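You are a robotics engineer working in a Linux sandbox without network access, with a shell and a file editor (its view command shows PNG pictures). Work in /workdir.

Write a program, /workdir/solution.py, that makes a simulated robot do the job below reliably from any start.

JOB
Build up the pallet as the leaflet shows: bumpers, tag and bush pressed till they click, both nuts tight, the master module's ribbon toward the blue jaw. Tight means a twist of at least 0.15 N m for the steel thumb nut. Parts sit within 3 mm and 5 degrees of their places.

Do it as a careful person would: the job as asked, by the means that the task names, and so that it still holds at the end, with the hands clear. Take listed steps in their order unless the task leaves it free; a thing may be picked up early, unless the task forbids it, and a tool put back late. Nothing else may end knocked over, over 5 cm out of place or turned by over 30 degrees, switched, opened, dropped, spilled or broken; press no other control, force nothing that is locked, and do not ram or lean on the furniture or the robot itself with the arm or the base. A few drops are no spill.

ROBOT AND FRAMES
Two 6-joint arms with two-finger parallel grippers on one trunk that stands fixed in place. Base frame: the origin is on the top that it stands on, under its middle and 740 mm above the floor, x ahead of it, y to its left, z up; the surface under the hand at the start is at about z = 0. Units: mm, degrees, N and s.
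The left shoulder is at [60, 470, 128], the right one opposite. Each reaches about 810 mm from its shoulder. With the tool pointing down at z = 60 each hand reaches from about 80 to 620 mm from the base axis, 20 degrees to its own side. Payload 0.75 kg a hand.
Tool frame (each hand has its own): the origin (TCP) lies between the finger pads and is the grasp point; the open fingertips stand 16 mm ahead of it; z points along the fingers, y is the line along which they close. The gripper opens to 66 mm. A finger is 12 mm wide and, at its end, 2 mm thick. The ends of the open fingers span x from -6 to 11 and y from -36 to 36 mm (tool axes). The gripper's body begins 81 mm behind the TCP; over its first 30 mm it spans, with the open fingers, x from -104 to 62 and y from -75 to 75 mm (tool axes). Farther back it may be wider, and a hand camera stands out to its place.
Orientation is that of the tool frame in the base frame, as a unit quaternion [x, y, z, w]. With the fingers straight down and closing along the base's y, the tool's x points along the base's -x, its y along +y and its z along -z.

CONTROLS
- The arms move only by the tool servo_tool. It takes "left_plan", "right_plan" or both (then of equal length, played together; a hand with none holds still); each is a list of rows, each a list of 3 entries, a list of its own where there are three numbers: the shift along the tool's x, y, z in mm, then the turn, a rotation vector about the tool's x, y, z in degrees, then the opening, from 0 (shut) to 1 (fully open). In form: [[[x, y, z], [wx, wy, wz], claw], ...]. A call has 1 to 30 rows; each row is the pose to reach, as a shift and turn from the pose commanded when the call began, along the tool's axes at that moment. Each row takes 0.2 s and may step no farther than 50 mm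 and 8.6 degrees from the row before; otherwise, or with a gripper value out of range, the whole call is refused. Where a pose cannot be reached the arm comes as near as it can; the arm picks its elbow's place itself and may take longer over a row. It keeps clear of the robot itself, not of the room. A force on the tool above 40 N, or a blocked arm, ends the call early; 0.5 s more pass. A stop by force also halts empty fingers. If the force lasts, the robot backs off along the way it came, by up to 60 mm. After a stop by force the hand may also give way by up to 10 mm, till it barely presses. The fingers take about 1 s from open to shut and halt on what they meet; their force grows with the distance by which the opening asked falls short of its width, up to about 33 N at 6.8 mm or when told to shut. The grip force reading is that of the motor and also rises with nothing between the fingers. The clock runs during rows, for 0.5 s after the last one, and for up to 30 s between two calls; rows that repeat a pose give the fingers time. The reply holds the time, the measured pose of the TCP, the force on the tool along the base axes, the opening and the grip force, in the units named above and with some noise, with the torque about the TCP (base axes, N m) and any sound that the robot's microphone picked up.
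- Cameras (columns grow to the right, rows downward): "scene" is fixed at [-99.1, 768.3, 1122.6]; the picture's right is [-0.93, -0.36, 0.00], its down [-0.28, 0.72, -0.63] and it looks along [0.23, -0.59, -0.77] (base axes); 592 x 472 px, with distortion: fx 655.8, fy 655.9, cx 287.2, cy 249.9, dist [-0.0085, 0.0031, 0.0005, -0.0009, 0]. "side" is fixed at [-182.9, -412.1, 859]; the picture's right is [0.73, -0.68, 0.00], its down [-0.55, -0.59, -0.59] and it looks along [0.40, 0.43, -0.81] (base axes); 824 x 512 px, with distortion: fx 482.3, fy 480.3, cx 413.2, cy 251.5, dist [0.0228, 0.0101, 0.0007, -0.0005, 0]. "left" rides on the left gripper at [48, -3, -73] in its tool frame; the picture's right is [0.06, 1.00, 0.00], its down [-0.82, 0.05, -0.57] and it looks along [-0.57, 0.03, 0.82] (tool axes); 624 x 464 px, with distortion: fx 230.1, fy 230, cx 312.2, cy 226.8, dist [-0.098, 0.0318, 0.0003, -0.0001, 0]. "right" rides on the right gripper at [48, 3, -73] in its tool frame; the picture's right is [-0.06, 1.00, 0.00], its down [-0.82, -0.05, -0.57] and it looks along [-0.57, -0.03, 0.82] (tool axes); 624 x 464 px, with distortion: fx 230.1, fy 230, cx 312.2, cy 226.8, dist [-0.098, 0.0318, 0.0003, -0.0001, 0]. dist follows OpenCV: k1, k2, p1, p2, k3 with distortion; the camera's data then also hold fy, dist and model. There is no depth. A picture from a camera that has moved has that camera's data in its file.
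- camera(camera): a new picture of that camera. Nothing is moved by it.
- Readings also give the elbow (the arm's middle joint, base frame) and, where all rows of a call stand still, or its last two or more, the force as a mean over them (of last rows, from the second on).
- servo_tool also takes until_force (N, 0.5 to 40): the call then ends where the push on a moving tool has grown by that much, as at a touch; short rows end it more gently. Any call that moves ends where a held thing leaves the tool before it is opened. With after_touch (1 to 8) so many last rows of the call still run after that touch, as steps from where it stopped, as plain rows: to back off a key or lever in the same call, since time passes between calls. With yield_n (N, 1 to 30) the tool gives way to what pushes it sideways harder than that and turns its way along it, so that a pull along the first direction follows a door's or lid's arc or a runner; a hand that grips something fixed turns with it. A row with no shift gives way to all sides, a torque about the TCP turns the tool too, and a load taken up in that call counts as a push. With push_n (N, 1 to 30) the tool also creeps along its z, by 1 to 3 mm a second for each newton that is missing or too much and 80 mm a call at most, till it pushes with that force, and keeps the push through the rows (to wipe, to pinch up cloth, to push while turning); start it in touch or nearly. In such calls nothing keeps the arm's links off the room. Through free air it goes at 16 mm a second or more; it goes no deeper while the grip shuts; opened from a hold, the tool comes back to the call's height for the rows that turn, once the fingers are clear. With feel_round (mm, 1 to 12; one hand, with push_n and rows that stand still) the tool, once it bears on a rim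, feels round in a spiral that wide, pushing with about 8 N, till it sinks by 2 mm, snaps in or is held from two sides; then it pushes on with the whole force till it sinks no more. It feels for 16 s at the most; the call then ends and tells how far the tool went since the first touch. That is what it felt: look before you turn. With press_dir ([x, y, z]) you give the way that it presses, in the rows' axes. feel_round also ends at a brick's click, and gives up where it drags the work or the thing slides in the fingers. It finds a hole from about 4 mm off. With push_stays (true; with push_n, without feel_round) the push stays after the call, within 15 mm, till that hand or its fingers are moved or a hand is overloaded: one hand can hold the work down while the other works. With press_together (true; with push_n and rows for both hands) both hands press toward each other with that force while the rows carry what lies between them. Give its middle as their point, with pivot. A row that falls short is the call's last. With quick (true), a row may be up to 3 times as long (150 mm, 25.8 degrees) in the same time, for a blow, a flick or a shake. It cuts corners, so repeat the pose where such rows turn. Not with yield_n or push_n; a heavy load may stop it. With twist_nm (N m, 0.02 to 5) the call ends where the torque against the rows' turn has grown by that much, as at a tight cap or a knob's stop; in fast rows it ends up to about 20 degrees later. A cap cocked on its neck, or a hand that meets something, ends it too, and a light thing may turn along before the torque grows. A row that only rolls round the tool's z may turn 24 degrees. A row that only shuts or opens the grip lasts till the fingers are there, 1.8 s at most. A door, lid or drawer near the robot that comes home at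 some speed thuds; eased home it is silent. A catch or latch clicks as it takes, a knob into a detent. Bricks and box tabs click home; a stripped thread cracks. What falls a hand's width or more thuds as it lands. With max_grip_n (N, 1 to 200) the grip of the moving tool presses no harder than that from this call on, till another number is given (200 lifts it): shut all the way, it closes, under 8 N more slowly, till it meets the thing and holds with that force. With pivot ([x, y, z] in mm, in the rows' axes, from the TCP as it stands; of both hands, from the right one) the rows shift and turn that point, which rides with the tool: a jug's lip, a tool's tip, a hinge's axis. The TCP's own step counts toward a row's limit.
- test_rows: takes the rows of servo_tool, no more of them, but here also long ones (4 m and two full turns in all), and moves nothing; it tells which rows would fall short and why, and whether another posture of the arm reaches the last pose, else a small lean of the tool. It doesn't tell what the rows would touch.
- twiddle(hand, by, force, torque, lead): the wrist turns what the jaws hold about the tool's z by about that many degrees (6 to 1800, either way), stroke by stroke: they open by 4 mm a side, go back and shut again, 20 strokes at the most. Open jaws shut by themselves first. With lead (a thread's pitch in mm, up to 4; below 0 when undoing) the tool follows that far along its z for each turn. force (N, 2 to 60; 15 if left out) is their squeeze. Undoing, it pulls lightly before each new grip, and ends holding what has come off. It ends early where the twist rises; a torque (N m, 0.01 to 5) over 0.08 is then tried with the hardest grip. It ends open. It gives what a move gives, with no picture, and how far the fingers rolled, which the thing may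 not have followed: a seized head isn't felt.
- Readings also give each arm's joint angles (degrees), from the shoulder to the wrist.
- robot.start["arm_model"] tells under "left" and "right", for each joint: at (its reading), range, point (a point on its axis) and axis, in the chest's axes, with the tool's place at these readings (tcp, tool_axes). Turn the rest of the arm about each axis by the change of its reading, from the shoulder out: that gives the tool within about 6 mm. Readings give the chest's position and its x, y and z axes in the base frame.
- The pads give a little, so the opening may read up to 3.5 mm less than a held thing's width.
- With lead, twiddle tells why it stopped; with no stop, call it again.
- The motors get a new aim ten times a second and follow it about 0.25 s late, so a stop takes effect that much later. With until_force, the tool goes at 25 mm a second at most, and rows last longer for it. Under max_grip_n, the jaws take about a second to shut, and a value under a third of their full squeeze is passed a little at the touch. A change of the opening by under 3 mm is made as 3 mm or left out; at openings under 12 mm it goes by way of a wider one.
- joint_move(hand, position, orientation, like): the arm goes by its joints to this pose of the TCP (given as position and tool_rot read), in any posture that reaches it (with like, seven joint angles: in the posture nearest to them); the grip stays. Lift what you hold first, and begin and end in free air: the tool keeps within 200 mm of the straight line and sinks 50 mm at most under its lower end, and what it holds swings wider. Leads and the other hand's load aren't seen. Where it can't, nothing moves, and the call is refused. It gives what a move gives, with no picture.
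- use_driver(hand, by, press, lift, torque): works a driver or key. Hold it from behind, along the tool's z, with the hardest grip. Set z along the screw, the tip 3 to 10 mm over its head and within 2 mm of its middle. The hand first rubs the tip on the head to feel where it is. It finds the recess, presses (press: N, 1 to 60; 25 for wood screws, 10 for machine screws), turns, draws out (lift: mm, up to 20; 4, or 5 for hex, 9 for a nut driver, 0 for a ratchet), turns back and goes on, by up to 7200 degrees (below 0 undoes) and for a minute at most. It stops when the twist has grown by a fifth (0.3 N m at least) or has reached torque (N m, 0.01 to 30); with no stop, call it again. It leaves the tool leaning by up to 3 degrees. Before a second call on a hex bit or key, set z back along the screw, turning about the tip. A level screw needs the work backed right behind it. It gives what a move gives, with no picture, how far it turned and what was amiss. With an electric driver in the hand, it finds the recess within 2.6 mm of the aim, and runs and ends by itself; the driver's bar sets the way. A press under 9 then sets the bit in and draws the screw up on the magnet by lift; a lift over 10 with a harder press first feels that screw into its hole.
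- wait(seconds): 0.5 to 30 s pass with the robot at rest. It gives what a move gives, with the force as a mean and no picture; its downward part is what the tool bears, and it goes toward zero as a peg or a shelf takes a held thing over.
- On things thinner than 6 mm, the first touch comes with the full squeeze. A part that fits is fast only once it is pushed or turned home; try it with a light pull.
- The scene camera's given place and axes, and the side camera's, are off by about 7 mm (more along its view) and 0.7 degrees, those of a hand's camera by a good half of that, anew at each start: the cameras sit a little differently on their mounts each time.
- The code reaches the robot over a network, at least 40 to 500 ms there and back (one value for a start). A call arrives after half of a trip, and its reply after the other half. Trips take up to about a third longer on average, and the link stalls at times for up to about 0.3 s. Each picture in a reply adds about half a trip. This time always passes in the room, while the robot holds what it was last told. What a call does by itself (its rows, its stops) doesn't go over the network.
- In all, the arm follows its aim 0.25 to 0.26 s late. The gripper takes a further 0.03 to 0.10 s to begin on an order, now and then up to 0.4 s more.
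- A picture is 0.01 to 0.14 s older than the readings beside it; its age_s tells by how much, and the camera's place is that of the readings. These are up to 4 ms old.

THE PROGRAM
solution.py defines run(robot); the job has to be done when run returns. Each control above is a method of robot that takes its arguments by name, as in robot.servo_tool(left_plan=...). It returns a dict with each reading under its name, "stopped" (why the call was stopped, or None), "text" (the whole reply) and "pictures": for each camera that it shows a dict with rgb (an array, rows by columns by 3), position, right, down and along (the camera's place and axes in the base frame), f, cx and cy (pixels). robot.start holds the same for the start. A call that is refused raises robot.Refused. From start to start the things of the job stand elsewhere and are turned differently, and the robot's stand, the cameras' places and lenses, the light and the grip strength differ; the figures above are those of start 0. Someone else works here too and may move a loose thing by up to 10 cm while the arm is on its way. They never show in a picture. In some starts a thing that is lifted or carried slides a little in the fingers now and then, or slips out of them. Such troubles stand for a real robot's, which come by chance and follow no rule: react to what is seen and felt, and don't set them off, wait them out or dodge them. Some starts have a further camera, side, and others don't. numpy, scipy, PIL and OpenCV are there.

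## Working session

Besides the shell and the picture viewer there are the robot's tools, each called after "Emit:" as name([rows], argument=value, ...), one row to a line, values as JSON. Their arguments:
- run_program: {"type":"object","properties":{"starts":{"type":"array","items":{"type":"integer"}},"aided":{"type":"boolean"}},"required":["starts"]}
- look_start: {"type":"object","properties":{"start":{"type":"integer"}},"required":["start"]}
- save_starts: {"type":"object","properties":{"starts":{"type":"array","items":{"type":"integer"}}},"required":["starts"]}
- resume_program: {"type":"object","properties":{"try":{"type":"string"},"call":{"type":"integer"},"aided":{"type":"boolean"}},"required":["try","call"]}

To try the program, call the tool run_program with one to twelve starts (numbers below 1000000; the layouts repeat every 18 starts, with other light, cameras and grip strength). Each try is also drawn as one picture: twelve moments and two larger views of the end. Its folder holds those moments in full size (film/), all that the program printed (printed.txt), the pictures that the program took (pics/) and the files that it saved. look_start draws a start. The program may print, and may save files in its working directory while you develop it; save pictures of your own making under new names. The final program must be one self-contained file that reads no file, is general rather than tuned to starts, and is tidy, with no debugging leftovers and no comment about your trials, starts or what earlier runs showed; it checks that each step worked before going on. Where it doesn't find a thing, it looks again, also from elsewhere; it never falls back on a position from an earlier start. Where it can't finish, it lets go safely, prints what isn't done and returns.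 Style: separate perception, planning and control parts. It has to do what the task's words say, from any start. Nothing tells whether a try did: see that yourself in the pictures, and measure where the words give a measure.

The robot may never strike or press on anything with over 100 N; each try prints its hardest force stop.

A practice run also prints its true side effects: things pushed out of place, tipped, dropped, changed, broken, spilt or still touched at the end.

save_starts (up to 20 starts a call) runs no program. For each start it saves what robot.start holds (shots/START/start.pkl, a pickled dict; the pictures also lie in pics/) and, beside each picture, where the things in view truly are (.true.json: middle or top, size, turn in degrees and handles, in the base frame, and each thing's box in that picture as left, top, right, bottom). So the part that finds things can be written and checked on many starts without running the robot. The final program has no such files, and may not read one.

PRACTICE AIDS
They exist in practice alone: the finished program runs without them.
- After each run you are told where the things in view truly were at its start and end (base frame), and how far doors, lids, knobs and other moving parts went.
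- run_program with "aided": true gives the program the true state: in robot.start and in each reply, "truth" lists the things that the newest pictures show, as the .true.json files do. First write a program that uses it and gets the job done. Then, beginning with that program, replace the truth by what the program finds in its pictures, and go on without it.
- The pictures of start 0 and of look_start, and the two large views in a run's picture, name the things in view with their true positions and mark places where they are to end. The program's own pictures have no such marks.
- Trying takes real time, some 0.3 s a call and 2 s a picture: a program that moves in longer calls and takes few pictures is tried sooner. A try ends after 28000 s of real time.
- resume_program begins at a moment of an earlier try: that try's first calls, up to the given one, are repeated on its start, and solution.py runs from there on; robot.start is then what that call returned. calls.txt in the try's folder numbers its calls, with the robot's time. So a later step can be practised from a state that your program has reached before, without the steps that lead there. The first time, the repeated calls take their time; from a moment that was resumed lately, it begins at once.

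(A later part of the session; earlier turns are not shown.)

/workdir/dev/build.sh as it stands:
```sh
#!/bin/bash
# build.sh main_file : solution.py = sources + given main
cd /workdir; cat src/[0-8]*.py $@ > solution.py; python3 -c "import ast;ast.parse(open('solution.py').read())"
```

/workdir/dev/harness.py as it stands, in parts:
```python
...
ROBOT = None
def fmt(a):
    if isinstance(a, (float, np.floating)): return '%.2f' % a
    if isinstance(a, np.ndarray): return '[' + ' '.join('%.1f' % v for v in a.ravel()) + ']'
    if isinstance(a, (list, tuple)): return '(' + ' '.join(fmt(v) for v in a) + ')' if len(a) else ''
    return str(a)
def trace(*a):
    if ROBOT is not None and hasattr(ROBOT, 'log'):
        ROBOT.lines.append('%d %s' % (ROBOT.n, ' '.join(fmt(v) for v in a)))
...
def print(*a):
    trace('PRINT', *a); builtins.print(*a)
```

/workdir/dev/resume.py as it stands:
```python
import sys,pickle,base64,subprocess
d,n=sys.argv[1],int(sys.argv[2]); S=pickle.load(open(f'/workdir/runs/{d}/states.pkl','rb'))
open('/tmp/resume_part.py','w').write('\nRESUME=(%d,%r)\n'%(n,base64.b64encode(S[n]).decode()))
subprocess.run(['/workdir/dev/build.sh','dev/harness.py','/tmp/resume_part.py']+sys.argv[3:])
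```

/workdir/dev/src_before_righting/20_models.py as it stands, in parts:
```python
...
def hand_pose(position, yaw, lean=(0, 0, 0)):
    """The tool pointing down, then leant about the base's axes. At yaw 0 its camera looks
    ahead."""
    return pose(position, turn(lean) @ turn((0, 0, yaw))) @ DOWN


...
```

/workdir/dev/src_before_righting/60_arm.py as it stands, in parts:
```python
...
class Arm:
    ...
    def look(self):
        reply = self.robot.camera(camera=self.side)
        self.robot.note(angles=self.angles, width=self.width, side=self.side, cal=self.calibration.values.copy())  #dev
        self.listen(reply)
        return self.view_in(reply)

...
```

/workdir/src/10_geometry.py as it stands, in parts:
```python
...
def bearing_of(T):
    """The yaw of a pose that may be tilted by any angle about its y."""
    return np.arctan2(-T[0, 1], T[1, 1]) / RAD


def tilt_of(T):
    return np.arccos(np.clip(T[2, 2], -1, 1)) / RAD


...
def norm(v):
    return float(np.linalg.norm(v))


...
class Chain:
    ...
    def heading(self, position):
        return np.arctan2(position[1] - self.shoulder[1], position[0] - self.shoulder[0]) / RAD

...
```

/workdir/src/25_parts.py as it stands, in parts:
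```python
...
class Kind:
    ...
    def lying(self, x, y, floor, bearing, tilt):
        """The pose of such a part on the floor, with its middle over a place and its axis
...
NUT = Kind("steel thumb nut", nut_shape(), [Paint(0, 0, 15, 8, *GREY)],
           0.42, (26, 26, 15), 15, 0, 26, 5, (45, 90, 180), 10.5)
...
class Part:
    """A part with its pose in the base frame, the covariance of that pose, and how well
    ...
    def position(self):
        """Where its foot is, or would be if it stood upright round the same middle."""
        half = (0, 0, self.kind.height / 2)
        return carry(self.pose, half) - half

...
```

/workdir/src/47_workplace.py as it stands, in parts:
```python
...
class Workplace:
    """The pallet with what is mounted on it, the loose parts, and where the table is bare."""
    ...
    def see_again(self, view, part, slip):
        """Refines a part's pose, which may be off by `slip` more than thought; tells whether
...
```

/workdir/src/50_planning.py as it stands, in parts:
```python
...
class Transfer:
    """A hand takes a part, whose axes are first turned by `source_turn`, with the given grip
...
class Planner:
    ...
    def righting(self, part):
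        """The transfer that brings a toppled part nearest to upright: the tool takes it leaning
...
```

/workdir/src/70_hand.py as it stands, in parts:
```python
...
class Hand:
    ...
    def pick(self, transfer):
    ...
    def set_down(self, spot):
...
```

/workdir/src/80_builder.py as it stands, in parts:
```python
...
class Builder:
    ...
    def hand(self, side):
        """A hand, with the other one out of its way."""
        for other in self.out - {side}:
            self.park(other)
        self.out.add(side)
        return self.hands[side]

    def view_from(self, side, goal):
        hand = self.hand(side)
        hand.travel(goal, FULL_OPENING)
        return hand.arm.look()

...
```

```bash
cd /workdir; cat > dev/exp_topple.py <<'E'

def experiment(b):
    w=b.workplace
    w.homes=[p.position for p in w.loose]
    Hand.confirm=lambda self,part,slip: self.arm.look()
    Workplace.see_held=lambda self,view,held: True
    def truth_near(p):
        return min([t for t in ROBOT.truth if t['name']==NUT.name],key=lambda t:norm(np.array(t['centre'][:2])-p[:2]))
    for nut in [p for p in w.loose if p.kind is NUT]:
        side='left' if nut.position[1]>0 else 'right'; hand=b.hand(side); x,y,_=nut.position
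        v=b.view_from(side,hand_pose((x,y,80),0)); w.see_again(v,nut,3)
        gauge=np.array(truth_near(nut.position)['centre'])-nut.position-(0,0,7.5); gauge[2]=0
        bearing=hand.arm.chain.heading(nut.position)+180
        part=Part(NUT,NUT.lying(*nut.position[:2],4,bearing,0),None,1); w.loose.remove(nut); w.loose.append(part)
        def views(tilt,bearing):
            trace('EXPECT',tilt,bearing,gauge)
            for dx,dy,z,yaw in ((0,0,140,0),(30,-40,110,70),(-30,40,110,-50)):
                b.view_from(side,hand_pose((x+dx,y+dy,z),yaw))
            t=truth_near(np.array([x,y])); print(side,'want',tilt,fmt(bearing),t['centre'],t['tilt'],t['yaw'])
            c=np.array(t['centre'])-gauge
            p=Part(NUT,NUT.lying(*c[:2],4,bearing,min((0,45,90,180),key=lambda a:abs(a-t['tilt']))),None,1); w.loose.append(p); return p
        for lean,tilt,rest in ((0,43,45),(0,88,90),(-30,163,180)):
            if tilt_of(part.pose)<rest-100: break
            hand.pick(Transfer(0,side,part,180,0,lean=lean))
            hand.set_down(NUT.lying(x,y,4,bearing,tilt))
            part=views(rest,bearing)
        for _ in range(3):
            if not part.toppled: break
            t=b.planner.righting(part)
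            print('righting',t.side,t.grip,t.lean,fmt(t.cost),fmt(tilt_of(t.spot)))
            hand.pick(t); hand.set_down(t.spot); x,y=t.spot[:2,3]
            part=views(tilt_of(t.spot),bearing_of(t.spot))
E
for d in 026_start18 026_start23 026_start26 026_start27 026_start19; do grep "=====" runs/$d/trace.txt | grep "thumb nut\|relay" | tail -7| cut -c1-70 | tr '\n' ';'; echo; done
```

```text
375 ===== right steel thumb nut at (58, 0) [227.8 -288.9 0.2] 10.86;398 ===== right finish steel thumb nut at (58, 0);458 ===== right finish steel thumb nut at (58, 0);483 ===== left steel thumb nut at (-58, 0) [298.2 324.6 5.5] 12.79;508 ===== left finish steel thumb nut at (-58, 0);
360 ===== right steel thumb nut at (58, 0) [302.6 -304.6 -1.2] 11.67;384 ===== right finish steel thumb nut at (58, 0);453 ===== left steel thumb nut at (-58, 0) [260.4 322.6 7.0] 13.36;476 ===== left finish steel thumb nut at (-58, 0);
431 ===== left steel thumb nut at (-58, 0) [270.5 415.2 6.5] 11.51;453 ===== left finish steel thumb nut at (-58, 0);516 ===== right steel thumb nut at (58, 0) [234.0 -219.8 0.7] 17.52;547 ===== left finish steel thumb nut at (58, 0);623 ===== right (relay [166.0 -40.0]) [260.8 -110.7 3.1] 18.80;674 ===== right (relay [158.0 48.0]) [288.2 -175.2 2.9] 22.98;725 ===== right (relay [158.0 56.0]) [313.4 -237.3 4.1] 21.87;
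366 ===== right steel thumb nut at (58, 0) [288.8 -319.0 0.2] 11.89;390 ===== right finish steel thumb nut at (58, 0);456 ===== left steel thumb nut at (-58, 0) [273.1 282.4 6.6] 13.99;480 ===== left finish steel thumb nut at (-58, 0);
395 ===== left steel thumb nut at (-58, 0) [287.6 357.0 9.0] 12.37;417 ===== left finish steel thumb nut at (-58, 0);485 ===== right steel thumb nut at (58, 0) [237.7 -217.1 -1.2] 17.79;517 ===== left finish steel thumb nut at (58, 0);587 ===== right (relay [158.0 48.0]) [283.1 -114.7 3.2] 19.08;635 ===== right (relay [158.0 48.0]) [298.3 -182.9 3.0] 23.28;685 ===== right (relay [158.0 48.0]) [311.8 -248.4 4.2] 21.18;
```

```bash
cd /workdir; python3 dev/resume.py 026_start18 375 dev/exp_topple.py
```

```text
(no output)
```

Emit:
resume_program(try="026_start18", call=375, aided=true)

```text
start 18: the program ran to its end; ended at 529 s after 27 calls; force stops 0; side effects: none; picture: runs/027_start18/film.png
truly, at the start (base frame, mm): switch target middle [201.0, -188.0, 10.0], turned 17.0 degrees; spacer pillar middle [269.0, 376.0, 14.0], turned -70.0 degrees; spacer pillar middle [249.0, -346.0, 14.0], turned -73.0 degrees; nest plate middle [352.0, 331.0, 13.0], turned -70.0 degrees; nest insert middle [269.0, -183.0, 11.0], turned -73.0 degrees; jaw block middle [290.0, -249.0, 15.0], turned -73.0 degrees; master module middle [310.0, -313.0, 18.0], turned 107.0 degrees; lens sleeve middle [313.0, 254.0, 16.0], turned -70.0 degrees; corner bumper middle [208.0, 354.0, 11.0], turned -70.0 degrees; corner bumper middle [187.0, -365.0, 11.0], turned -73.0 degrees; corner bumper middle [228.0, 299.0, 11.0], turned -70.0 degrees; corner bumper middle [170.0, -309.0, 11.0], turned -73.0 degrees; steel thumb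 nut middle [289.0, 320.0, 12.0], turned -70.0 degrees; steel thumb nut middle [232.0, -288.0, 12.0], turned -73.0 degrees; data tag middle [249.0, 241.0, 11.0], turned -70.0 degrees; sleeve bush middle [152.0, -250.0, 11.0], turned -73.0 degrees
truly, at the end (base frame, mm): switch target middle [217.0, -26.0, 20.0], turned 90.0 degrees; spacer pillar middle [275.0, 58.0, 24.0], turned -73.0 degrees; spacer pillar middle [275.0, -58.0, 24.0], turned -74.0 degrees; nest plate middle [276.0, 0.0, 43.0], turned -90.0 degrees; nest insert middle [269.0, -183.0, 11.0], turned -73.0 degrees; jaw block middle [290.0, -249.0, 15.0], turned -73.0 degrees; master module middle [310.0, -313.0, 18.0], turned 107.0 degrees; lens sleeve middle [313.0, 254.0, 16.0], turned -70.0 degrees; corner bumper middle [341.0, 66.0, 21.0], turned -42.0 degrees; corner bumper middle [209.0, -66.0, 21.0], turned 121.0 degrees; corner bumper middle [209.0, 66.0, 21.0], turned -102.0 degrees; corner bumper middle [341.0, -66.0, 21.0], turned -119.0 degrees; steel thumb nut middle [289.0, 320.0, 12.0], turned -70.0 degrees; steel thumb nut middle [232.0, -290.0, 12.0], turned -73.0 degrees; data tag middle [217.0, 26.0, 21.0], turned -86.0 degrees; sleeve bush middle [333.0, 0.0, 21.0], turned -75.0 degrees
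Giving up the right arm fell short of its goal
done 10
```

```bash
cd /workdir; ls; ls src dev; wc -l src/*; cat dev/build.sh; cat dev/harness.py; cat dev/exp_topple.py
```

```text
dev
pics
runs
shots
solution.py
src
start0
dev:
arm_fit.py
ba.py
ba0.pkl
ba0.py
base0.py
brief.py
build.sh
calls.py
common.py
data15.py
det.py
det15.py
edit.py
exp10.py
exp12.py
exp13.py
exp14.py
exp17.py
exp18.py
exp20.py
exp23.py
exp7.py
exp8.py
exp9.py
exp_feel.py
exp_topple.py
finger_fit.py
harness.py
inhand.py
kin0.py
lagfit.py
load.py
mounts.pkl
pallet_fit.py
palposes.pkl
parts_fit.py
parts_left.pkl
parts_right.pkl
peek.py
replay12.py
resume.py
rings.py
show.py
src_before_righting
stats15.py
test_pal.py
tr.py

src:
10_geometry.py
20_models.py
25_parts.py
30_edges.py
40_calibration.py
45_views.py
47_workplace.py
50_planning.py
60_arm.py
70_hand.py
80_builder.py
   275 src/10_geometry.py
    47 src/20_models.py
   185 src/25_parts.py
   181 src/30_edges.py
   105 src/40_calibration.py
   194 src/45_views.py
   199 src/47_workplace.py
   247 src/50_planning.py
   193 src/60_arm.py
   289 src/70_hand.py
   234 src/80_builder.py
  2149 total
#!/bin/bash
# build.sh main_file : solution.py = sources + given main
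cd /workdir; cat src/[0-8]*.py $@ > solution.py; python3 -c "import ast;ast.parse(open('solution.py').read())"


import pickle, time, io, base64, zlib, traceback
np.set_printoptions(precision=1, suppress=True, linewidth=250)
ROBOT = None
def fmt(a):
    if isinstance(a, (float, np.floating)): return '%.2f' % a
    if isinstance(a, np.ndarray): return '[' + ' '.join('%.1f' % v for v in a.ravel()) + ']'
    if isinstance(a, (list, tuple)): return '(' + ' '.join(fmt(v) for v in a) + ')' if len(a) else ''
    return str(a)
def trace(*a):
    if ROBOT is not None and hasattr(ROBOT, 'log'):
        ROBOT.lines.append('%d %s' % (ROBOT.n, ' '.join(fmt(v) for v in a)))
def extra_keys(r):
    return {k: v for k, v in r.items() if not k.startswith(('left_', 'right_', 'chest', 'left j', 'right j')) and k not in ('text', 'pictures', 'truth', 'time') and v is not None}
def things(r):
    t = r.get('truth') or []
    return t['things'] if isinstance(t, dict) else t
class Logged:
    def __init__(s, robot, n=0):
        s.r = robot; s.start = robot.start; s.Refused = robot.Refused; s.log = []; s.lines = []; s.n = n; s.truth = []
    def __getattr__(s, name):
        f = getattr(s.r, name)
        def g(**k):
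            s.n += 1
            r = f(**k); light = dict(r)
            light['pictures'] = {c: {a: b for a, b in p.items() if a != 'rgb'} for c, p in (r.get('pictures') or {}).items()}
            s.log.append(dict(n=s.n, call=name, args=k, reply=light))
            if name == 'camera': s.truth = things(r)
            e = {a: b for a, b in extra_keys(r).items() if (a != 'heard' or 'snap' not in str(b)) and not a.startswith(('stops so','stopped in'))}
            if e and name != 'camera': trace('REPLY', name, e)
            return r
        return g
    def note(s, **k): s.log[-1].update(k)
    def save(s):
        pickle.dump(s.log, open('log.pkl', 'wb')); open('trace.txt', 'w').write('\n'.join(s.lines) + '\n')
def dump_state(b):
    steps = [t for st in b.stages for t in st]
    class P(pickle.Pickler):
        def persistent_id(s, o):
            if o is ROBOT: return ('robot',)
            if o is b.stages: return ('stages',)
            if isinstance(o, Kind): return ('kind', o.name)
            if isinstance(o, Step): return ('step', steps.index(o))
            if o is b.workplace.base_shape: return ('base',)
            if isinstance(o, type) and globals().get(o.__name__) is o: return ('class', o.__name__)
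    f = io.BytesIO(); P(f).dump(b); return f.getvalue()
def load_state(data, robot):
    stages = leaflet(); steps = [t for st in stages for t in st]
    class U(pickle.Unpickler):
        def persistent_load(s, p):
            return {'robot': lambda: robot, 'stages': lambda: stages, 'kind': lambda: [k for k in KINDS if k.name == p[1]][0],
                    'step': lambda: steps[p[1]], 'base': pallet_shape, 'class': lambda: globals()[p[1]]}[p[0]]()
    return U(io.BytesIO(data)).load()
STATES = {}
def checkpoint(what, *a):
    if what == 'state':
        STATES[ROBOT.n] = zlib.compress(dump_state(a[0])); trace('STATE')
    elif ROBOT.truth:
        hand, step = a; p = hand.workplace.seat(step)[:3, 3]
        c = [t for t in ROBOT.truth if t['name'] == step.kind.name]
        if c:
            t = min(c, key=lambda t: norm(np.array(t['centre'][:2]) - p[:2]))
            trace('TRUTH', np.array(t['centre'][:2]) - p[:2], t['foot_top_z'], t['tilt'], t['yaw'])
RESUME = None
def experiment(builder): builder.build()
real_run = run
def run(robot):
    global ROBOT
    ROBOT = Logged(robot, RESUME[0] if RESUME else 0)
    try:
        if RESUME:
            b = load_state(zlib.decompress(base64.b64decode(RESUME[1])), ROBOT)
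            try: experiment(b)
            except (Setback,DeadEnd) as e: print('Giving up', e)
            b.withdraw(); print('done', len(b.done))
        else: real_run(ROBOT)
    except Exception:
        trace(traceback.format_exc()); print(traceback.format_exc()[-600:])
    finally:
        ROBOT.save(); pickle.dump(STATES, open('states.pkl', 'wb'))
import builtins
def print(*a):
    trace('PRINT', *a); builtins.print(*a)

def experiment(b):
    w=b.workplace
    w.homes=[p.position for p in w.loose]
    Hand.confirm=lambda self,part,slip: self.arm.look()
    Workplace.see_held=lambda self,view,held: True
    def truth_near(p):
        return min([t for t in ROBOT.truth if t['name']==NUT.name],key=lambda t:norm(np.array(t['centre'][:2])-p[:2]))
    for nut in [p for p in w.loose if p.kind is NUT]:
        side='left' if nut.position[1]>0 else 'right'; hand=b.hand(side); x,y,_=nut.position
        v=b.view_from(side,hand_pose((x,y,80),0)); w.see_again(v,nut,3)
        gauge=np.array(truth_near(nut.position)['centre'])-nut.position-(0,0,7.5); gauge[2]=0
        bearing=hand.arm.chain.heading(nut.position)+180
        part=Part(NUT,NUT.lying(*nut.position[:2],4,bearing,0),None,1); w.loose.remove(nut); w.loose.append(part)
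        def views(tilt,bearing):
            trace('EXPECT',tilt,bearing,gauge)
            for dx,dy,z,yaw in ((0,0,140,0),(30,-40,110,70),(-30,40,110,-50)):
                b.view_from(side,hand_pose((x+dx,y+dy,z),yaw))
            t=truth_near(np.array([x,y])); print(side,'want',tilt,fmt(bearing),t['centre'],t['tilt'],t['yaw'])
            c=np.array(t['centre'])-gauge
            p=Part(NUT,NUT.lying(*c[:2],4,bearing,min((0,45,90,180),key=lambda a:abs(a-t['tilt']))),None,1); w.loose.append(p); return p
        for lean,tilt,rest in ((0,43,45),(0,88,90),(-30,163,180)):
            if tilt_of(part.pose)<rest-100: break
            hand.pick(Transfer(0,side,part,180,0,lean=lean))
            hand.set_down(NUT.lying(x,y,4,bearing,tilt))
            part=views(rest,bearing)
        for _ in range(3):
            if not part.toppled: break
            t=b.planner.righting(part)
            print('righting',t.side,t.grip,t.lean,fmt(t.cost),fmt(tilt_of(t.spot)))
            hand.pick(t); hand.set_down(t.spot); x,y=t.spot[:2,3]
            part=views(tilt_of(t.spot),bearing_of(t.spot))
```

```bash
cd /workdir; cat src/10_geometry.py src/20_models.py src/25_parts.py
```

```text
import itertools

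import cv2
import numpy as np
from scipy.spatial import ConvexHull
from scipy.spatial.transform import Rotation

# ======================================================================================
# Geometry. A pose is a 4 x 4 matrix, a twist is (shift in mm, turn in degrees).
# ======================================================================================

RAD = np.pi / 180


def pose(position=(0, 0, 0), rotation=None):
    T = np.eye(4)
    T[:3, 3] = position
    if rotation is not None:
        T[:3, :3] = rotation
    return T


def turn(vector):
    return cv2.Rodrigues(np.asarray(vector, float) * RAD)[0]


def turn_vector(rotation):
    return Rotation.from_matrix(rotation).as_rotvec(degrees=True)


def flat_pose(x, y, z=0.0, yaw=0.0):
    return pose((x, y, z), turn((0, 0, yaw)))


def inverse(T):
    return pose(-T[:3, :3].T @ T[:3, 3], T[:3, :3].T)


def carry(T, points):
    return np.asarray(points, float) @ T[:3, :3].T + T[:3, 3]


def nudged(T, twist):
    """The pose shifted along and turned about its own axes."""
    return T @ pose(twist[:3], turn(twist[3:]))


def twist_between(A, B):
    """The twist in A's axes that takes A to B."""
    D = inverse(A) @ B
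    return np.r_[D[:3, 3], turn_vector(D[:3, :3])]


def cross_matrix(v):
    return np.array([[0, -v[2], v[1]], [v[2], 0, -v[0]], [-v[1], v[0], 0]])


def twist_map(T):
    """Takes a twist in T's own axes to the same motion in the axes that T is given in."""
    R = T[:3, :3]
    return np.block([[R, cross_matrix(T[:3, 3]) @ R * RAD], [np.zeros((3, 3)), R]])


def yaw_of(T):
    return np.arctan2(T[1, 0] - T[0, 1], T[0, 0] + T[1, 1]) / RAD


def bearing_of(T):
    """The yaw of a pose that may be tilted by any angle about its y."""
    return np.arctan2(-T[0, 1], T[1, 1]) / RAD


def tilt_of(T):
    return np.arccos(np.clip(T[2, 2], -1, 1)) / RAD


def wrap(angle, period=360.0):
    return (angle + period / 2) % period - period / 2


def norm(v):
    return float(np.linalg.norm(v))


class Shape:
    """A rigid thing: the edges that a camera can see of it and the solids that hide things.
    Its edges count from about the given contrast on."""

    def __init__(self, contrast=9.0):
        self.contrast = contrast
        self.lines, self.circles, self.flanks = [], [], []
        self.drums, self.hulls = [], []

    def line(self, a, b):
        self.lines.append((np.array(a, float), np.array(b, float)))
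        return self

    def circle(self, x, y, z, radius):
        self.circles.append((x, y, z, radius))
        return self

    def rectangle(self, x, y, z, length, width):
        corners = [(x + i * length / 2, y + j * width / 2, z)
                   for i, j in ((-1, -1), (1, -1), (1, 1), (-1, 1))]
        for k in range(4):
            self.line(corners[k], corners[(k + 1) % 4])
        return self

    def hull(self, points):
        self.hulls.append(np.unique(ConvexHull(points).equations.round(6), axis=0))
        return self

    def drum(self, x, y, bottom, top, radius, edges="top side foot"):
        self.drums.append((x, y, bottom, top, radius))
        if "top" in edges:
            self.circle(x, y, top, radius)
        if "foot" in edges:
            self.circle(x, y, bottom, radius)
        if "side" in edges:
            self.flanks.append((x, y, bottom, top, radius))
        return self

    def block(self, x, y, bottom, top, length, width, edges="top side foot"):
        plan = [(x + i * length / 2, y + j * width / 2) for i in (-1, 1) for j in (-1, 1)]
        self.hull([(a, b, z) for a, b in plan for z in (bottom, top)])
        if "top" in edges:
            self.rectangle(x, y, top, length, width)
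        if "foot" in edges:
            self.rectangle(x, y, bottom, length, width)
        if "side" in edges:
            for a, b in plan:
                self.line((a, b, bottom), (a, b, top))
        return self

    def add(self, other, placed):
        """Takes in another shape that stands upright at the given pose."""
        def moved(x, y):
            return tuple(carry(placed, (x, y, 0))[:2])
        lift, back = placed[2, 3], inverse(placed)
        self.lines += [(carry(placed, a), carry(placed, b)) for a, b in other.lines]
        self.circles += [(*moved(x, y), z + lift, r) for x, y, z, r in other.circles]
        for own, theirs in ((self.flanks, other.flanks), (self.drums, other.drums)):
            own += [(*moved(x, y), low + lift, high + lift, r) for x, y, low, high, r in theirs]
        self.hulls += [planes @ back for planes in other.hulls]
        return self

    def edge_points(self, eye, pitch):
        """Points on the edges, `pitch` radians apart as seen from `eye`, with their tangents
        and the number of their edge."""
        lines = list(self.lines)
        for x, y, bottom, top, radius in self.flanks:
            reach = np.hypot(eye[0] - x, eye[1] - y)
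            if reach > 1.2 * radius:
                bearing, spread = np.arctan2(eye[1] - y, eye[0] - x), np.arccos(radius / reach)
                for angle in (bearing - spread, bearing + spread):
                    a, b = x + radius * np.cos(angle), y + radius * np.sin(angle)
                    lines.append((np.array([a, b, bottom]), np.array([a, b, top])))
        points, tangents = [], []
        for a, b in lines:
            sight = (a + b) / 2 - eye
            count = int(norm(np.cross(b - a, sight)) / (sight @ sight) / pitch)
            share = np.arange(1, count) / max(count, 1)
            points.append(a + share[:, None] * (b - a))
            tangents.append(np.tile((b - a) / norm(b - a), (len(share), 1)))
        for x, y, z, radius in self.circles:
            count = max(8, int(2 * np.pi * radius / norm(eye - (x, y, z)) / pitch))
            angle = np.arange(count) * 2 * np.pi / count
            spokes = np.c_[np.cos(angle), np.sin(angle), np.zeros(count)]
            points.append(spokes * radius + (x, y, z))
            tangents.append(np.cross((0, 0, 1), spokes))
        numbers = np.repeat(np.arange(len(points)), [len(p) for p in points])
        return np.vstack(points), np.vstack(tangents), numbers

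    def hides(self, points, eye, margin):
        """Whether the solids, grown by `margin`, lie between each point and the eye."""
        ray = eye - points
        ray = np.where(np.abs(ray) < 1e-9, 1e-9, ray)
        hidden = np.zeros(len(points), bool)
        for x, y, bottom, top, radius in self.drums:
            offset = points[:, :2] - (x, y)
            a, b = (ray[:, :2] ** 2).sum(1), (offset * ray[:, :2]).sum(1)
            square = b * b - a * ((offset ** 2).sum(1) - (radius + margin) ** 2)
            root = np.sqrt(np.maximum(square, 0))
            ends = (np.array([[bottom - margin], [top + margin]]) - points[:, 2]) / ray[:, 2]
            enter = np.maximum.reduce([(-b - root) / a, ends.min(0), np.zeros(len(a))])
            leave = np.minimum.reduce([(-b + root) / a, ends.max(0), np.ones(len(a))])
            hidden |= enter < leave
        for planes in self.hulls:
            rate = ray @ planes[:, :3].T
            rate = np.where(np.abs(rate) < 1e-9, 1e-9, rate)
            meet = (margin - planes[:, 3] - points @ planes[:, :3].T) / rate
            enter = np.where(rate < 0, meet, 0).max(1).clip(0, None)
            leave = np.where(rate > 0, meet, 1).min(1).clip(None, 1)
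            hidden |= enter < leave
        return hidden

    def clearance(self, points):
        """About how far each point lies outside the solids."""
        gap = np.full(len(points), np.inf)
        for x, y, bottom, top, radius in self.drums:
            sideways = np.hypot(points[:, 0] - x, points[:, 1] - y) - radius
            gap = np.minimum(gap, np.maximum.reduce([sideways, points[:, 2] - top,
                                                     bottom - points[:, 2]]))
        for planes in self.hulls:
            gap = np.minimum(gap, (points @ planes[:, :3].T + planes[:, 3]).max(1))
        return gap


class Chain:
    """The six moving joints of an arm."""

    JOINTS = [0, 1, 3, 4, 5, 6]
    REACH = 599.0       # from the shoulder to the wrist, with the elbow still a little bent

    def __init__(self, model, chest):
        self.rest = np.array(model["at"], float)[self.JOINTS]
        self.limits = np.array(model["range"], float)[self.JOINTS]
        self.points = np.array(model["point"], float)[self.JOINTS] + chest
        axes = np.array(model["axis"], float)[self.JOINTS]
        self.axes = axes / np.linalg.norm(axes, axis=1, keepdims=True)
        self.tool = pose(np.array(model["tcp"]) + chest,
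                         Rotation.from_matrix(np.array(model["tool_axes"]).T).as_matrix())
        self.shoulder = self.points[1]
        self.wrist = carry(inverse(self.tool), self.points[4])
        self.roll_sign = np.sign(self.axes[5] @ self.tool[:3, 2])

    def forward(self, angles):
        """The tool's pose, and its twist in base axes for a degree of each joint."""
        R, shift = np.eye(3), np.zeros(3)
        axes, points = np.empty((6, 3)), np.empty((6, 3))
        for k in range(6):
            axes[k], points[k] = R @ self.axes[k], R @ self.points[k] + shift
            R = R @ turn(self.axes[k] * (angles[k] - self.rest[k]))
            shift = points[k] - R @ self.points[k]
        T = pose(shift, R) @ self.tool
        return T, np.vstack([np.cross(axes, T[:3, 3] - points).T * RAD, axes.T])

    def place(self, angles):
        return self.forward(angles)[0]

    def slack(self, goal):
        """How much farther out the goal could lie."""
        offset = carry(goal, self.wrist) - self.shoulder
        return np.sqrt(max(self.REACH ** 2 - offset[2] ** 2, 0)) - norm(offset[:2])

    def solve(self, goal, angles):
        """The joint angles near the given ones that reach the goal, or come near it."""
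        outward = turn((0, 0, self.heading(carry(goal, self.wrist))))[:, 0]
        goal = pose(outward * min(self.slack(goal), 0)) @ goal
        angles = np.array(angles, float)
        for _ in range(60):
            T, J = self.forward(angles)
            miss = np.r_[goal[:3, 3] - T[:3, 3], turn_vector(goal[:3, :3] @ T[:3, :3].T)]
            step = np.linalg.solve(J.T @ J + 1e-4 * np.eye(6), J.T @ miss)
            size = np.abs(step).max()
            angles += step * min(1.0, 15 / max(size, 1e-9))
            angles[2] = max(angles[2], 20.0)
            if size < 1e-3:
                break
        return angles

    def reaches(self, goal):
        """Whether the joints get to a goal in which the tool leans, with some range to spare."""
        angles = self.rest * (0, 1, 1, 1, 1, 0)
        angles = self.solve(hand_pose(goal[:3, 3], self.heading(goal[:3, 3])), angles)
        angles[5] = self.roll_sign * -wrap(yaw_of(goal @ DOWN) - self.heading(goal[:3, 3]))
        angles = self.solve(goal, angles)
        return bool((angles > self.limits[:, 0] + 8).all() and (angles < self.limits[:, 1] - 8).all()
                    and abs(angles[3]) < 70 and angles[4] > 30 and self.slack(goal) > 10)

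    def heading(self, position):
        return np.arctan2(position[1] - self.shoulder[1], position[0] - self.shoulder[0]) / RAD

    def span(self, position):
        return norm(np.asarray(position)[:2] - self.shoulder[:2])


# ======================================================================================
# What is known beforehand: the gripper, the pallet and the parts (mm)
# ======================================================================================

DOWN = pose(rotation=np.diag([-1.0, 1.0, -1.0]))
FULL_OPENING = 66.0
TIP_Z = 16.0        # the fingertips along the tool's z
TIP_X = 3.4         # the middle of their ends along the tool's x


def hand_pose(position, yaw, lean=(0, 0, 0)):
    """The tool pointing down, then leant about the base's axes. At yaw 0 its camera looks
    ahead."""
    return pose(position, turn(lean) @ turn((0, 0, yaw))) @ DOWN


def gripper_shape(opening):
    shape = Shape()
    for side in (1, -1):
        def at(x, y, z):
            return x, side * (opening / 2 + y), z
        shape.line(at(8.35, 2.02, 16), at(15.55, 17.79, -20))
        shape.line(at(8.35, -0.08, 16), at(-1.44, -0.08, 16))
        shape.line(at(-1.44, -0.08, 16), at(-21.62, 5.6, -39))
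        shape.hull([at(x, y, 16) for x in (8.35, -1.44) for y in (0, 2)]
                   + [at(x, y, -45) for x in (20.5, -23.8) for y in (6.2, 28.7)])
        shape.hull([at(x, y, -31) for x in (18.5, -20) for y in (4.8, 24)]
                   + [at(x, y, z) for x in (26.5, -35) for y in (6, 42) for z in (-38, -100)])
    return shape


DECK = 14.0         # the pallet's top


def pallet_shape():
    shape = Shape().block(0, 0, 2, DECK - 0.8, 159.6, 159.6)
    for i in (1, -1):
        for j in (1, -1):
            shape.drum(66 * i, 66 * j, DECK, 22, 4, "").circle(66 * i, 66 * j, 23, 2.9)
        shape.drum(58 * i, 0, DECK, 43, 3, "").drum(58 * i, 0, 43, 48.5, 3, "side")
        shape.circle(58 * i, 0, 49.3, 2.7)
    for x in (17, 35):
        shape.drum(x, -58, DECK, 21.5, 2, "").circle(x, -58, 23, 1.15)
    shape.drum(-26, -58, DECK, 17.9, 15.3, "top").drum(0, 58, DECK, 17.9, 14.35, "top")
    return shape.circle(-70, -38, DECK + 0.1, 4.5)


def insert_shape():
    shape = Shape().block(0, 0, 0, 9.8, 44, 32, "foot").rectangle(0, 0, 13.5, 44, 32)
    for i in (1, -1):
        shape.block(20 * i, 0, 0, 13.3, 4, 32, "").block(0, 14 * i, 0, 13.3, 44, 4, "")
        shape.circle(10 * i, 0, 9.8, 2.5)
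        for j in (1, -1):
            shape.line((22 * i, 16 * j, 0), (22 * i, 16 * j, 13.5))
    return shape


def plate_shape():
    shape = Shape().block(0, 0, 0, 8, 142, 54).circle(-62, -19, 8, 4.4)
    for x, y in ((-21.75, 0), (-1.75, 0), (19.25, 9), (19.25, -9)):
        shape.drum(x, y, 8, 17, 2, "")
    return shape.circle(58, 0, 8, 3.5).circle(-58, 0, 8, 3.5)


def nut_shape():
    shape = Shape().drum(0, 0, 4.5, 15, 12.2).drum(0, 0, 0, 4.5, 6.5, "side foot")
    return shape.circle(0, 0, 15, 3.1).circle(0, 0, 0, 3.1)


def module_shape():
    shape = Shape(7.0).block(0, 0, 0, 1.8, 33.6, 21.6, "foot")
    shape.block(0, 0, 1.8, 11.4, 31.7, 20.2, "top foot").block(12, 2.7, 11, 24, 5, 5, "")
    shape.drum(3.8, 0, 11.4, 14.9, 7.9, "top").drum(3.8, 0, 14.9, 26.3, 4.8, "top")
    return shape.rectangle(-10.5, 4.4, 11.4, 10.3, 7.2).rectangle(-10.3, -5, 11.4, 9.6, 7.8)


class Paint:
    """Spots on a part and the ranges of their warmth (red against blue), greenness and
    brightness."""

    def __init__(self, x, y, z, radius, warmth, green, bright=(0, 255)):
        angle = np.arange(12) * np.pi / 6
        self.spots = np.c_[x + radius * np.cos(angle), y + radius * np.sin(angle), np.full(12, z)]
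        self.ranges = np.array([warmth, green, bright], float)

    def suits(self, colour):
        red, green, blue = colour
        total = red + green + blue + 1e-3
        measures = np.array([(red - blue) / total, (green - (red + blue) / 2) / total, total / 3])
        return bool(((measures >= self.ranges[:, 0]) & (measures <= self.ranges[:, 1])).all())


GREY = (-0.07, 0.09), (-0.04, 0.04), (75, 255)
BLUE = (-0.5, -0.17), (-0.12, 0.02)
ORANGE = (0.18, 0.6), (-0.12, 0.085)


class Kind:
    """A kind of part. `face` is the height of the face it is known by from above, `period`
    the turn after which it looks the same (0: it is round), `width` what lies between the
    fingers, which close along its y, and `hold` the fingertips' height above its foot.
    A sighting counts if the share `least` of its edges is borne out. When it topples, it
    comes to rest at one of the tilts `falls`, and is then taken at the height `waist`."""

    def __init__(self, name, shape, paints, least, size, face, period, width, hold,
                 falls=(), waist=None):
        self.name, self.shape, self.paints, self.least = name, shape, paints, least
        self.length, self.breadth, self.height = size
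        self.face, self.period, self.width, self.hold = face, period, width, hold
        self.radius = np.hypot(*size[:2]) / 2 if period else size[0] / 2
        self.falls, self.waist = falls, waist or self.height / 2

    def lying(self, x, y, floor, bearing, tilt):
        """The pose of such a part on the floor, with its middle over a place and its axis
        tilted toward a bearing."""
        sine, cosine = np.sin(tilt * RAD), np.cos(tilt * RAD)
        half = self.height / 2
        lift = max([radius * sine - (z - half) * cosine for _, _, *ends, radius in self.shape.drums
                    for z in ends] + [half * cosine])
        return (flat_pose(x, y, floor + lift, bearing) @ pose(rotation=turn((0, tilt, 0)))
                @ pose((0, 0, -half)))


BUMPER = Kind("corner bumper",
              Shape().drum(0, 0, 0, 12.9, 12.0).drum(0, 0, 12.9, 14, 11.1, ""),
              [Paint(0, 0, 14, 6, (0.1, 0.5), (0.055, 0.2))], 0.55, (24, 24, 14), 13, 0, 24, 3.5)
TARGET = Kind("switch target",
              Shape(6.0).block(0, 0, 0, 11.9, 30, 14)
              .circle(9, 0, 11.9, 2.5).circle(-9, 0, 11.9, 2.5),
              [Paint(0, 0, 12, 4, *GREY)], 0.6, (30, 14, 12), 12, 180, 14, 3)
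TAG = Kind("data tag",
           Shape().drum(0, 0, 0, 12, 11.9).circle(0, 0, 13, 8.1).circle(0, 0, 13, 6.3),
           [Paint(0, 0, 13, 10, *BLUE)], 0.55, (24, 24, 13), 13, 0, 24, 5.5)
BUSH = Kind("sleeve bush", Shape().drum(0, 0, 1.2, 14, 10.93),
            [Paint(0, 0, 14, 10, (0.04, 0.4), (0.01, 0.12))], 0.55, (22, 22, 14), 14, 0, 22, 5.5)
PILLAR = Kind("spacer pillar", Shape().drum(0, 0, 0, 20, 8.9).circle(0, 0, 20, 3.3),
              [Paint(0, 0, 20, 6, (-0.03, 0.15), (-0.02, 0.06), (120, 255))],
              0.52, (18, 18, 20), 20, 0, 18, 5, (90,))
PLATE = Kind("nest plate", plate_shape(),
             [Paint(0, 0, 8, 24, *GREY), Paint(-62, -19, 8, 1.5, (0.12, 0.6), (-0.15, 0.085))],
             0.42, (142, 54, 17), 8, 360, 54, 2)
NUT = Kind("steel thumb nut", nut_shape(), [Paint(0, 0, 15, 8, *GREY)],
           0.42, (26, 26, 15), 15, 0, 26, 5, (45, 90, 180), 10.5)
JAW = Kind("jaw block",
           Shape().block(0, 0, 0, 20.8, 14.9, 29.8)
           .circle(0, 9, 20.8, 2.5).circle(0, -9, 20.8, 2.5),
           [Paint(0, 0, 21, 4, *BLUE)], 0.55, (15, 30, 21), 21, 180, 30, 6)
INSERT = Kind("nest insert", insert_shape(), [Paint(0, 0, 9.8, 5, *ORANGE)],
              0.55, (44, 32, 14), 12, 180, 32, 3)
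MODULE = Kind("master module", module_shape(),
              [Paint(12.5, -6.5, 11.4, 1.8, (0.08, 0.6), (-0.25, 0.01)),
               Paint(-10.5, 4.4, 11.4, 2.7, (-0.07, 0.16), (-0.07, 0.04), (90, 255)),
               Paint(-10.3, -5, 11.4, 3, (-0.1, 0.15), (0.01, 0.4), (0, 150))],
              0.45, (34, 22, 27), 11.4, 360, 22, 5.5)
SLEEVE = Kind("lens sleeve", Shape(4.0).drum(0, 0, 0.4, 23, 7.38).circle(0, 0, 23, 5.32),
              [Paint(0, 0, 23, 6.2, (-0.12, 0.12), (-0.06, 0.06), (0, 100))],
              0.6, (15, 15, 23), 23, 0, 15, 13, (90,))
KINDS = (BUMPER, TARGET, TAG, BUSH, PILLAR, PLATE, NUT, JAW, INSERT, MODULE, SLEEVE)


class Part:
    """A part with its pose in the base frame, the covariance of that pose, and how well
    the last picture of it bore the pose out."""

    def __init__(self, kind, placed, spread, support):
        self.kind, self.pose, self.spread, self.support = kind, placed, spread, support

    @property
    def position(self):
        """Where its foot is, or would be if it stood upright round the same middle."""
        half = (0, 0, self.kind.height / 2)
        return carry(self.pose, half) - half

    @property
    def toppled(self):
        return tilt_of(self.pose) > 30

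    @property
    def top(self):
        kind = self.kind
        return self.position[2] + kind.height + self.toppled * max(kind.radius - kind.height / 2, 0)

    @property
    def merit(self):
        """Decides between sightings in one place; a large part explains more."""
        return self.support * self.kind.radius ** 0.3


class Held:
    """A part between the fingers: its pose in the tool's axes, as meant and as it is, how well
    a picture bore that out, and where the part was taken from."""

    def __init__(self, kind, meant, tool, origin):
        self.kind, self.meant, self.origin = kind, meant, origin
        self.pose, self.support = inverse(tool) @ origin, None
        self.pose = self.squared()

    def squared(self):
        """The pose, with the part flat against the fingers and midway between them."""
        return nudged(self.meant, twist_between(self.meant, self.pose) * (1, 0, 1, 0, 1, 0))


class Step:
    """A part's seat in the pallet's axes, the height at which the part first meets what
    guides it there, how it is finished, and the earlier step whose part carries the seat."""

    def __init__(self, kind, seat, entry, finish=None, host=None):
        self.kind, self.seat, self.entry = kind, pose(seat), entry
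        self.finish, self.host = finish, host

    def __str__(self):
        return "{} at ({:g}, {:g})".format(self.kind.name, *self.seat[:2, 3])


def leaflet():
    """The leaflet's stages in their order. Within a stage the order is free."""
    bush = Step(BUSH, (0, 58, DECK), 17.9, "click")
    plate = Step(PLATE, (0, 0, 34), 49.3)
    insert = Step(INSERT, (-11.75, 0, 42), 51, host=plate)
    return [[Step(BUMPER, (x, y, DECK), 23, "click") for x in (-66, 66) for y in (-66, 66)],
            [Step(TARGET, (26, -58, DECK), 23)],
            [Step(TAG, (-26, -58, DECK), 17.9, "click")],
            [bush],
            [Step(PILLAR, (x, 0, DECK), 49.3) for x in (-58, 58)],
            [plate],
            [Step(NUT, (x, 0, 42), 49.3, "screw") for x in (-58, 58)],
            [insert],
            [Step(JAW, (19.25, 0, 42), 51, host=plate)],
            [Step(MODULE, (-11.75, 0, 51.8), 55.5, host=insert)],
            [Step(SLEEVE, (0, 58, 17), 28, host=bush)]]
```

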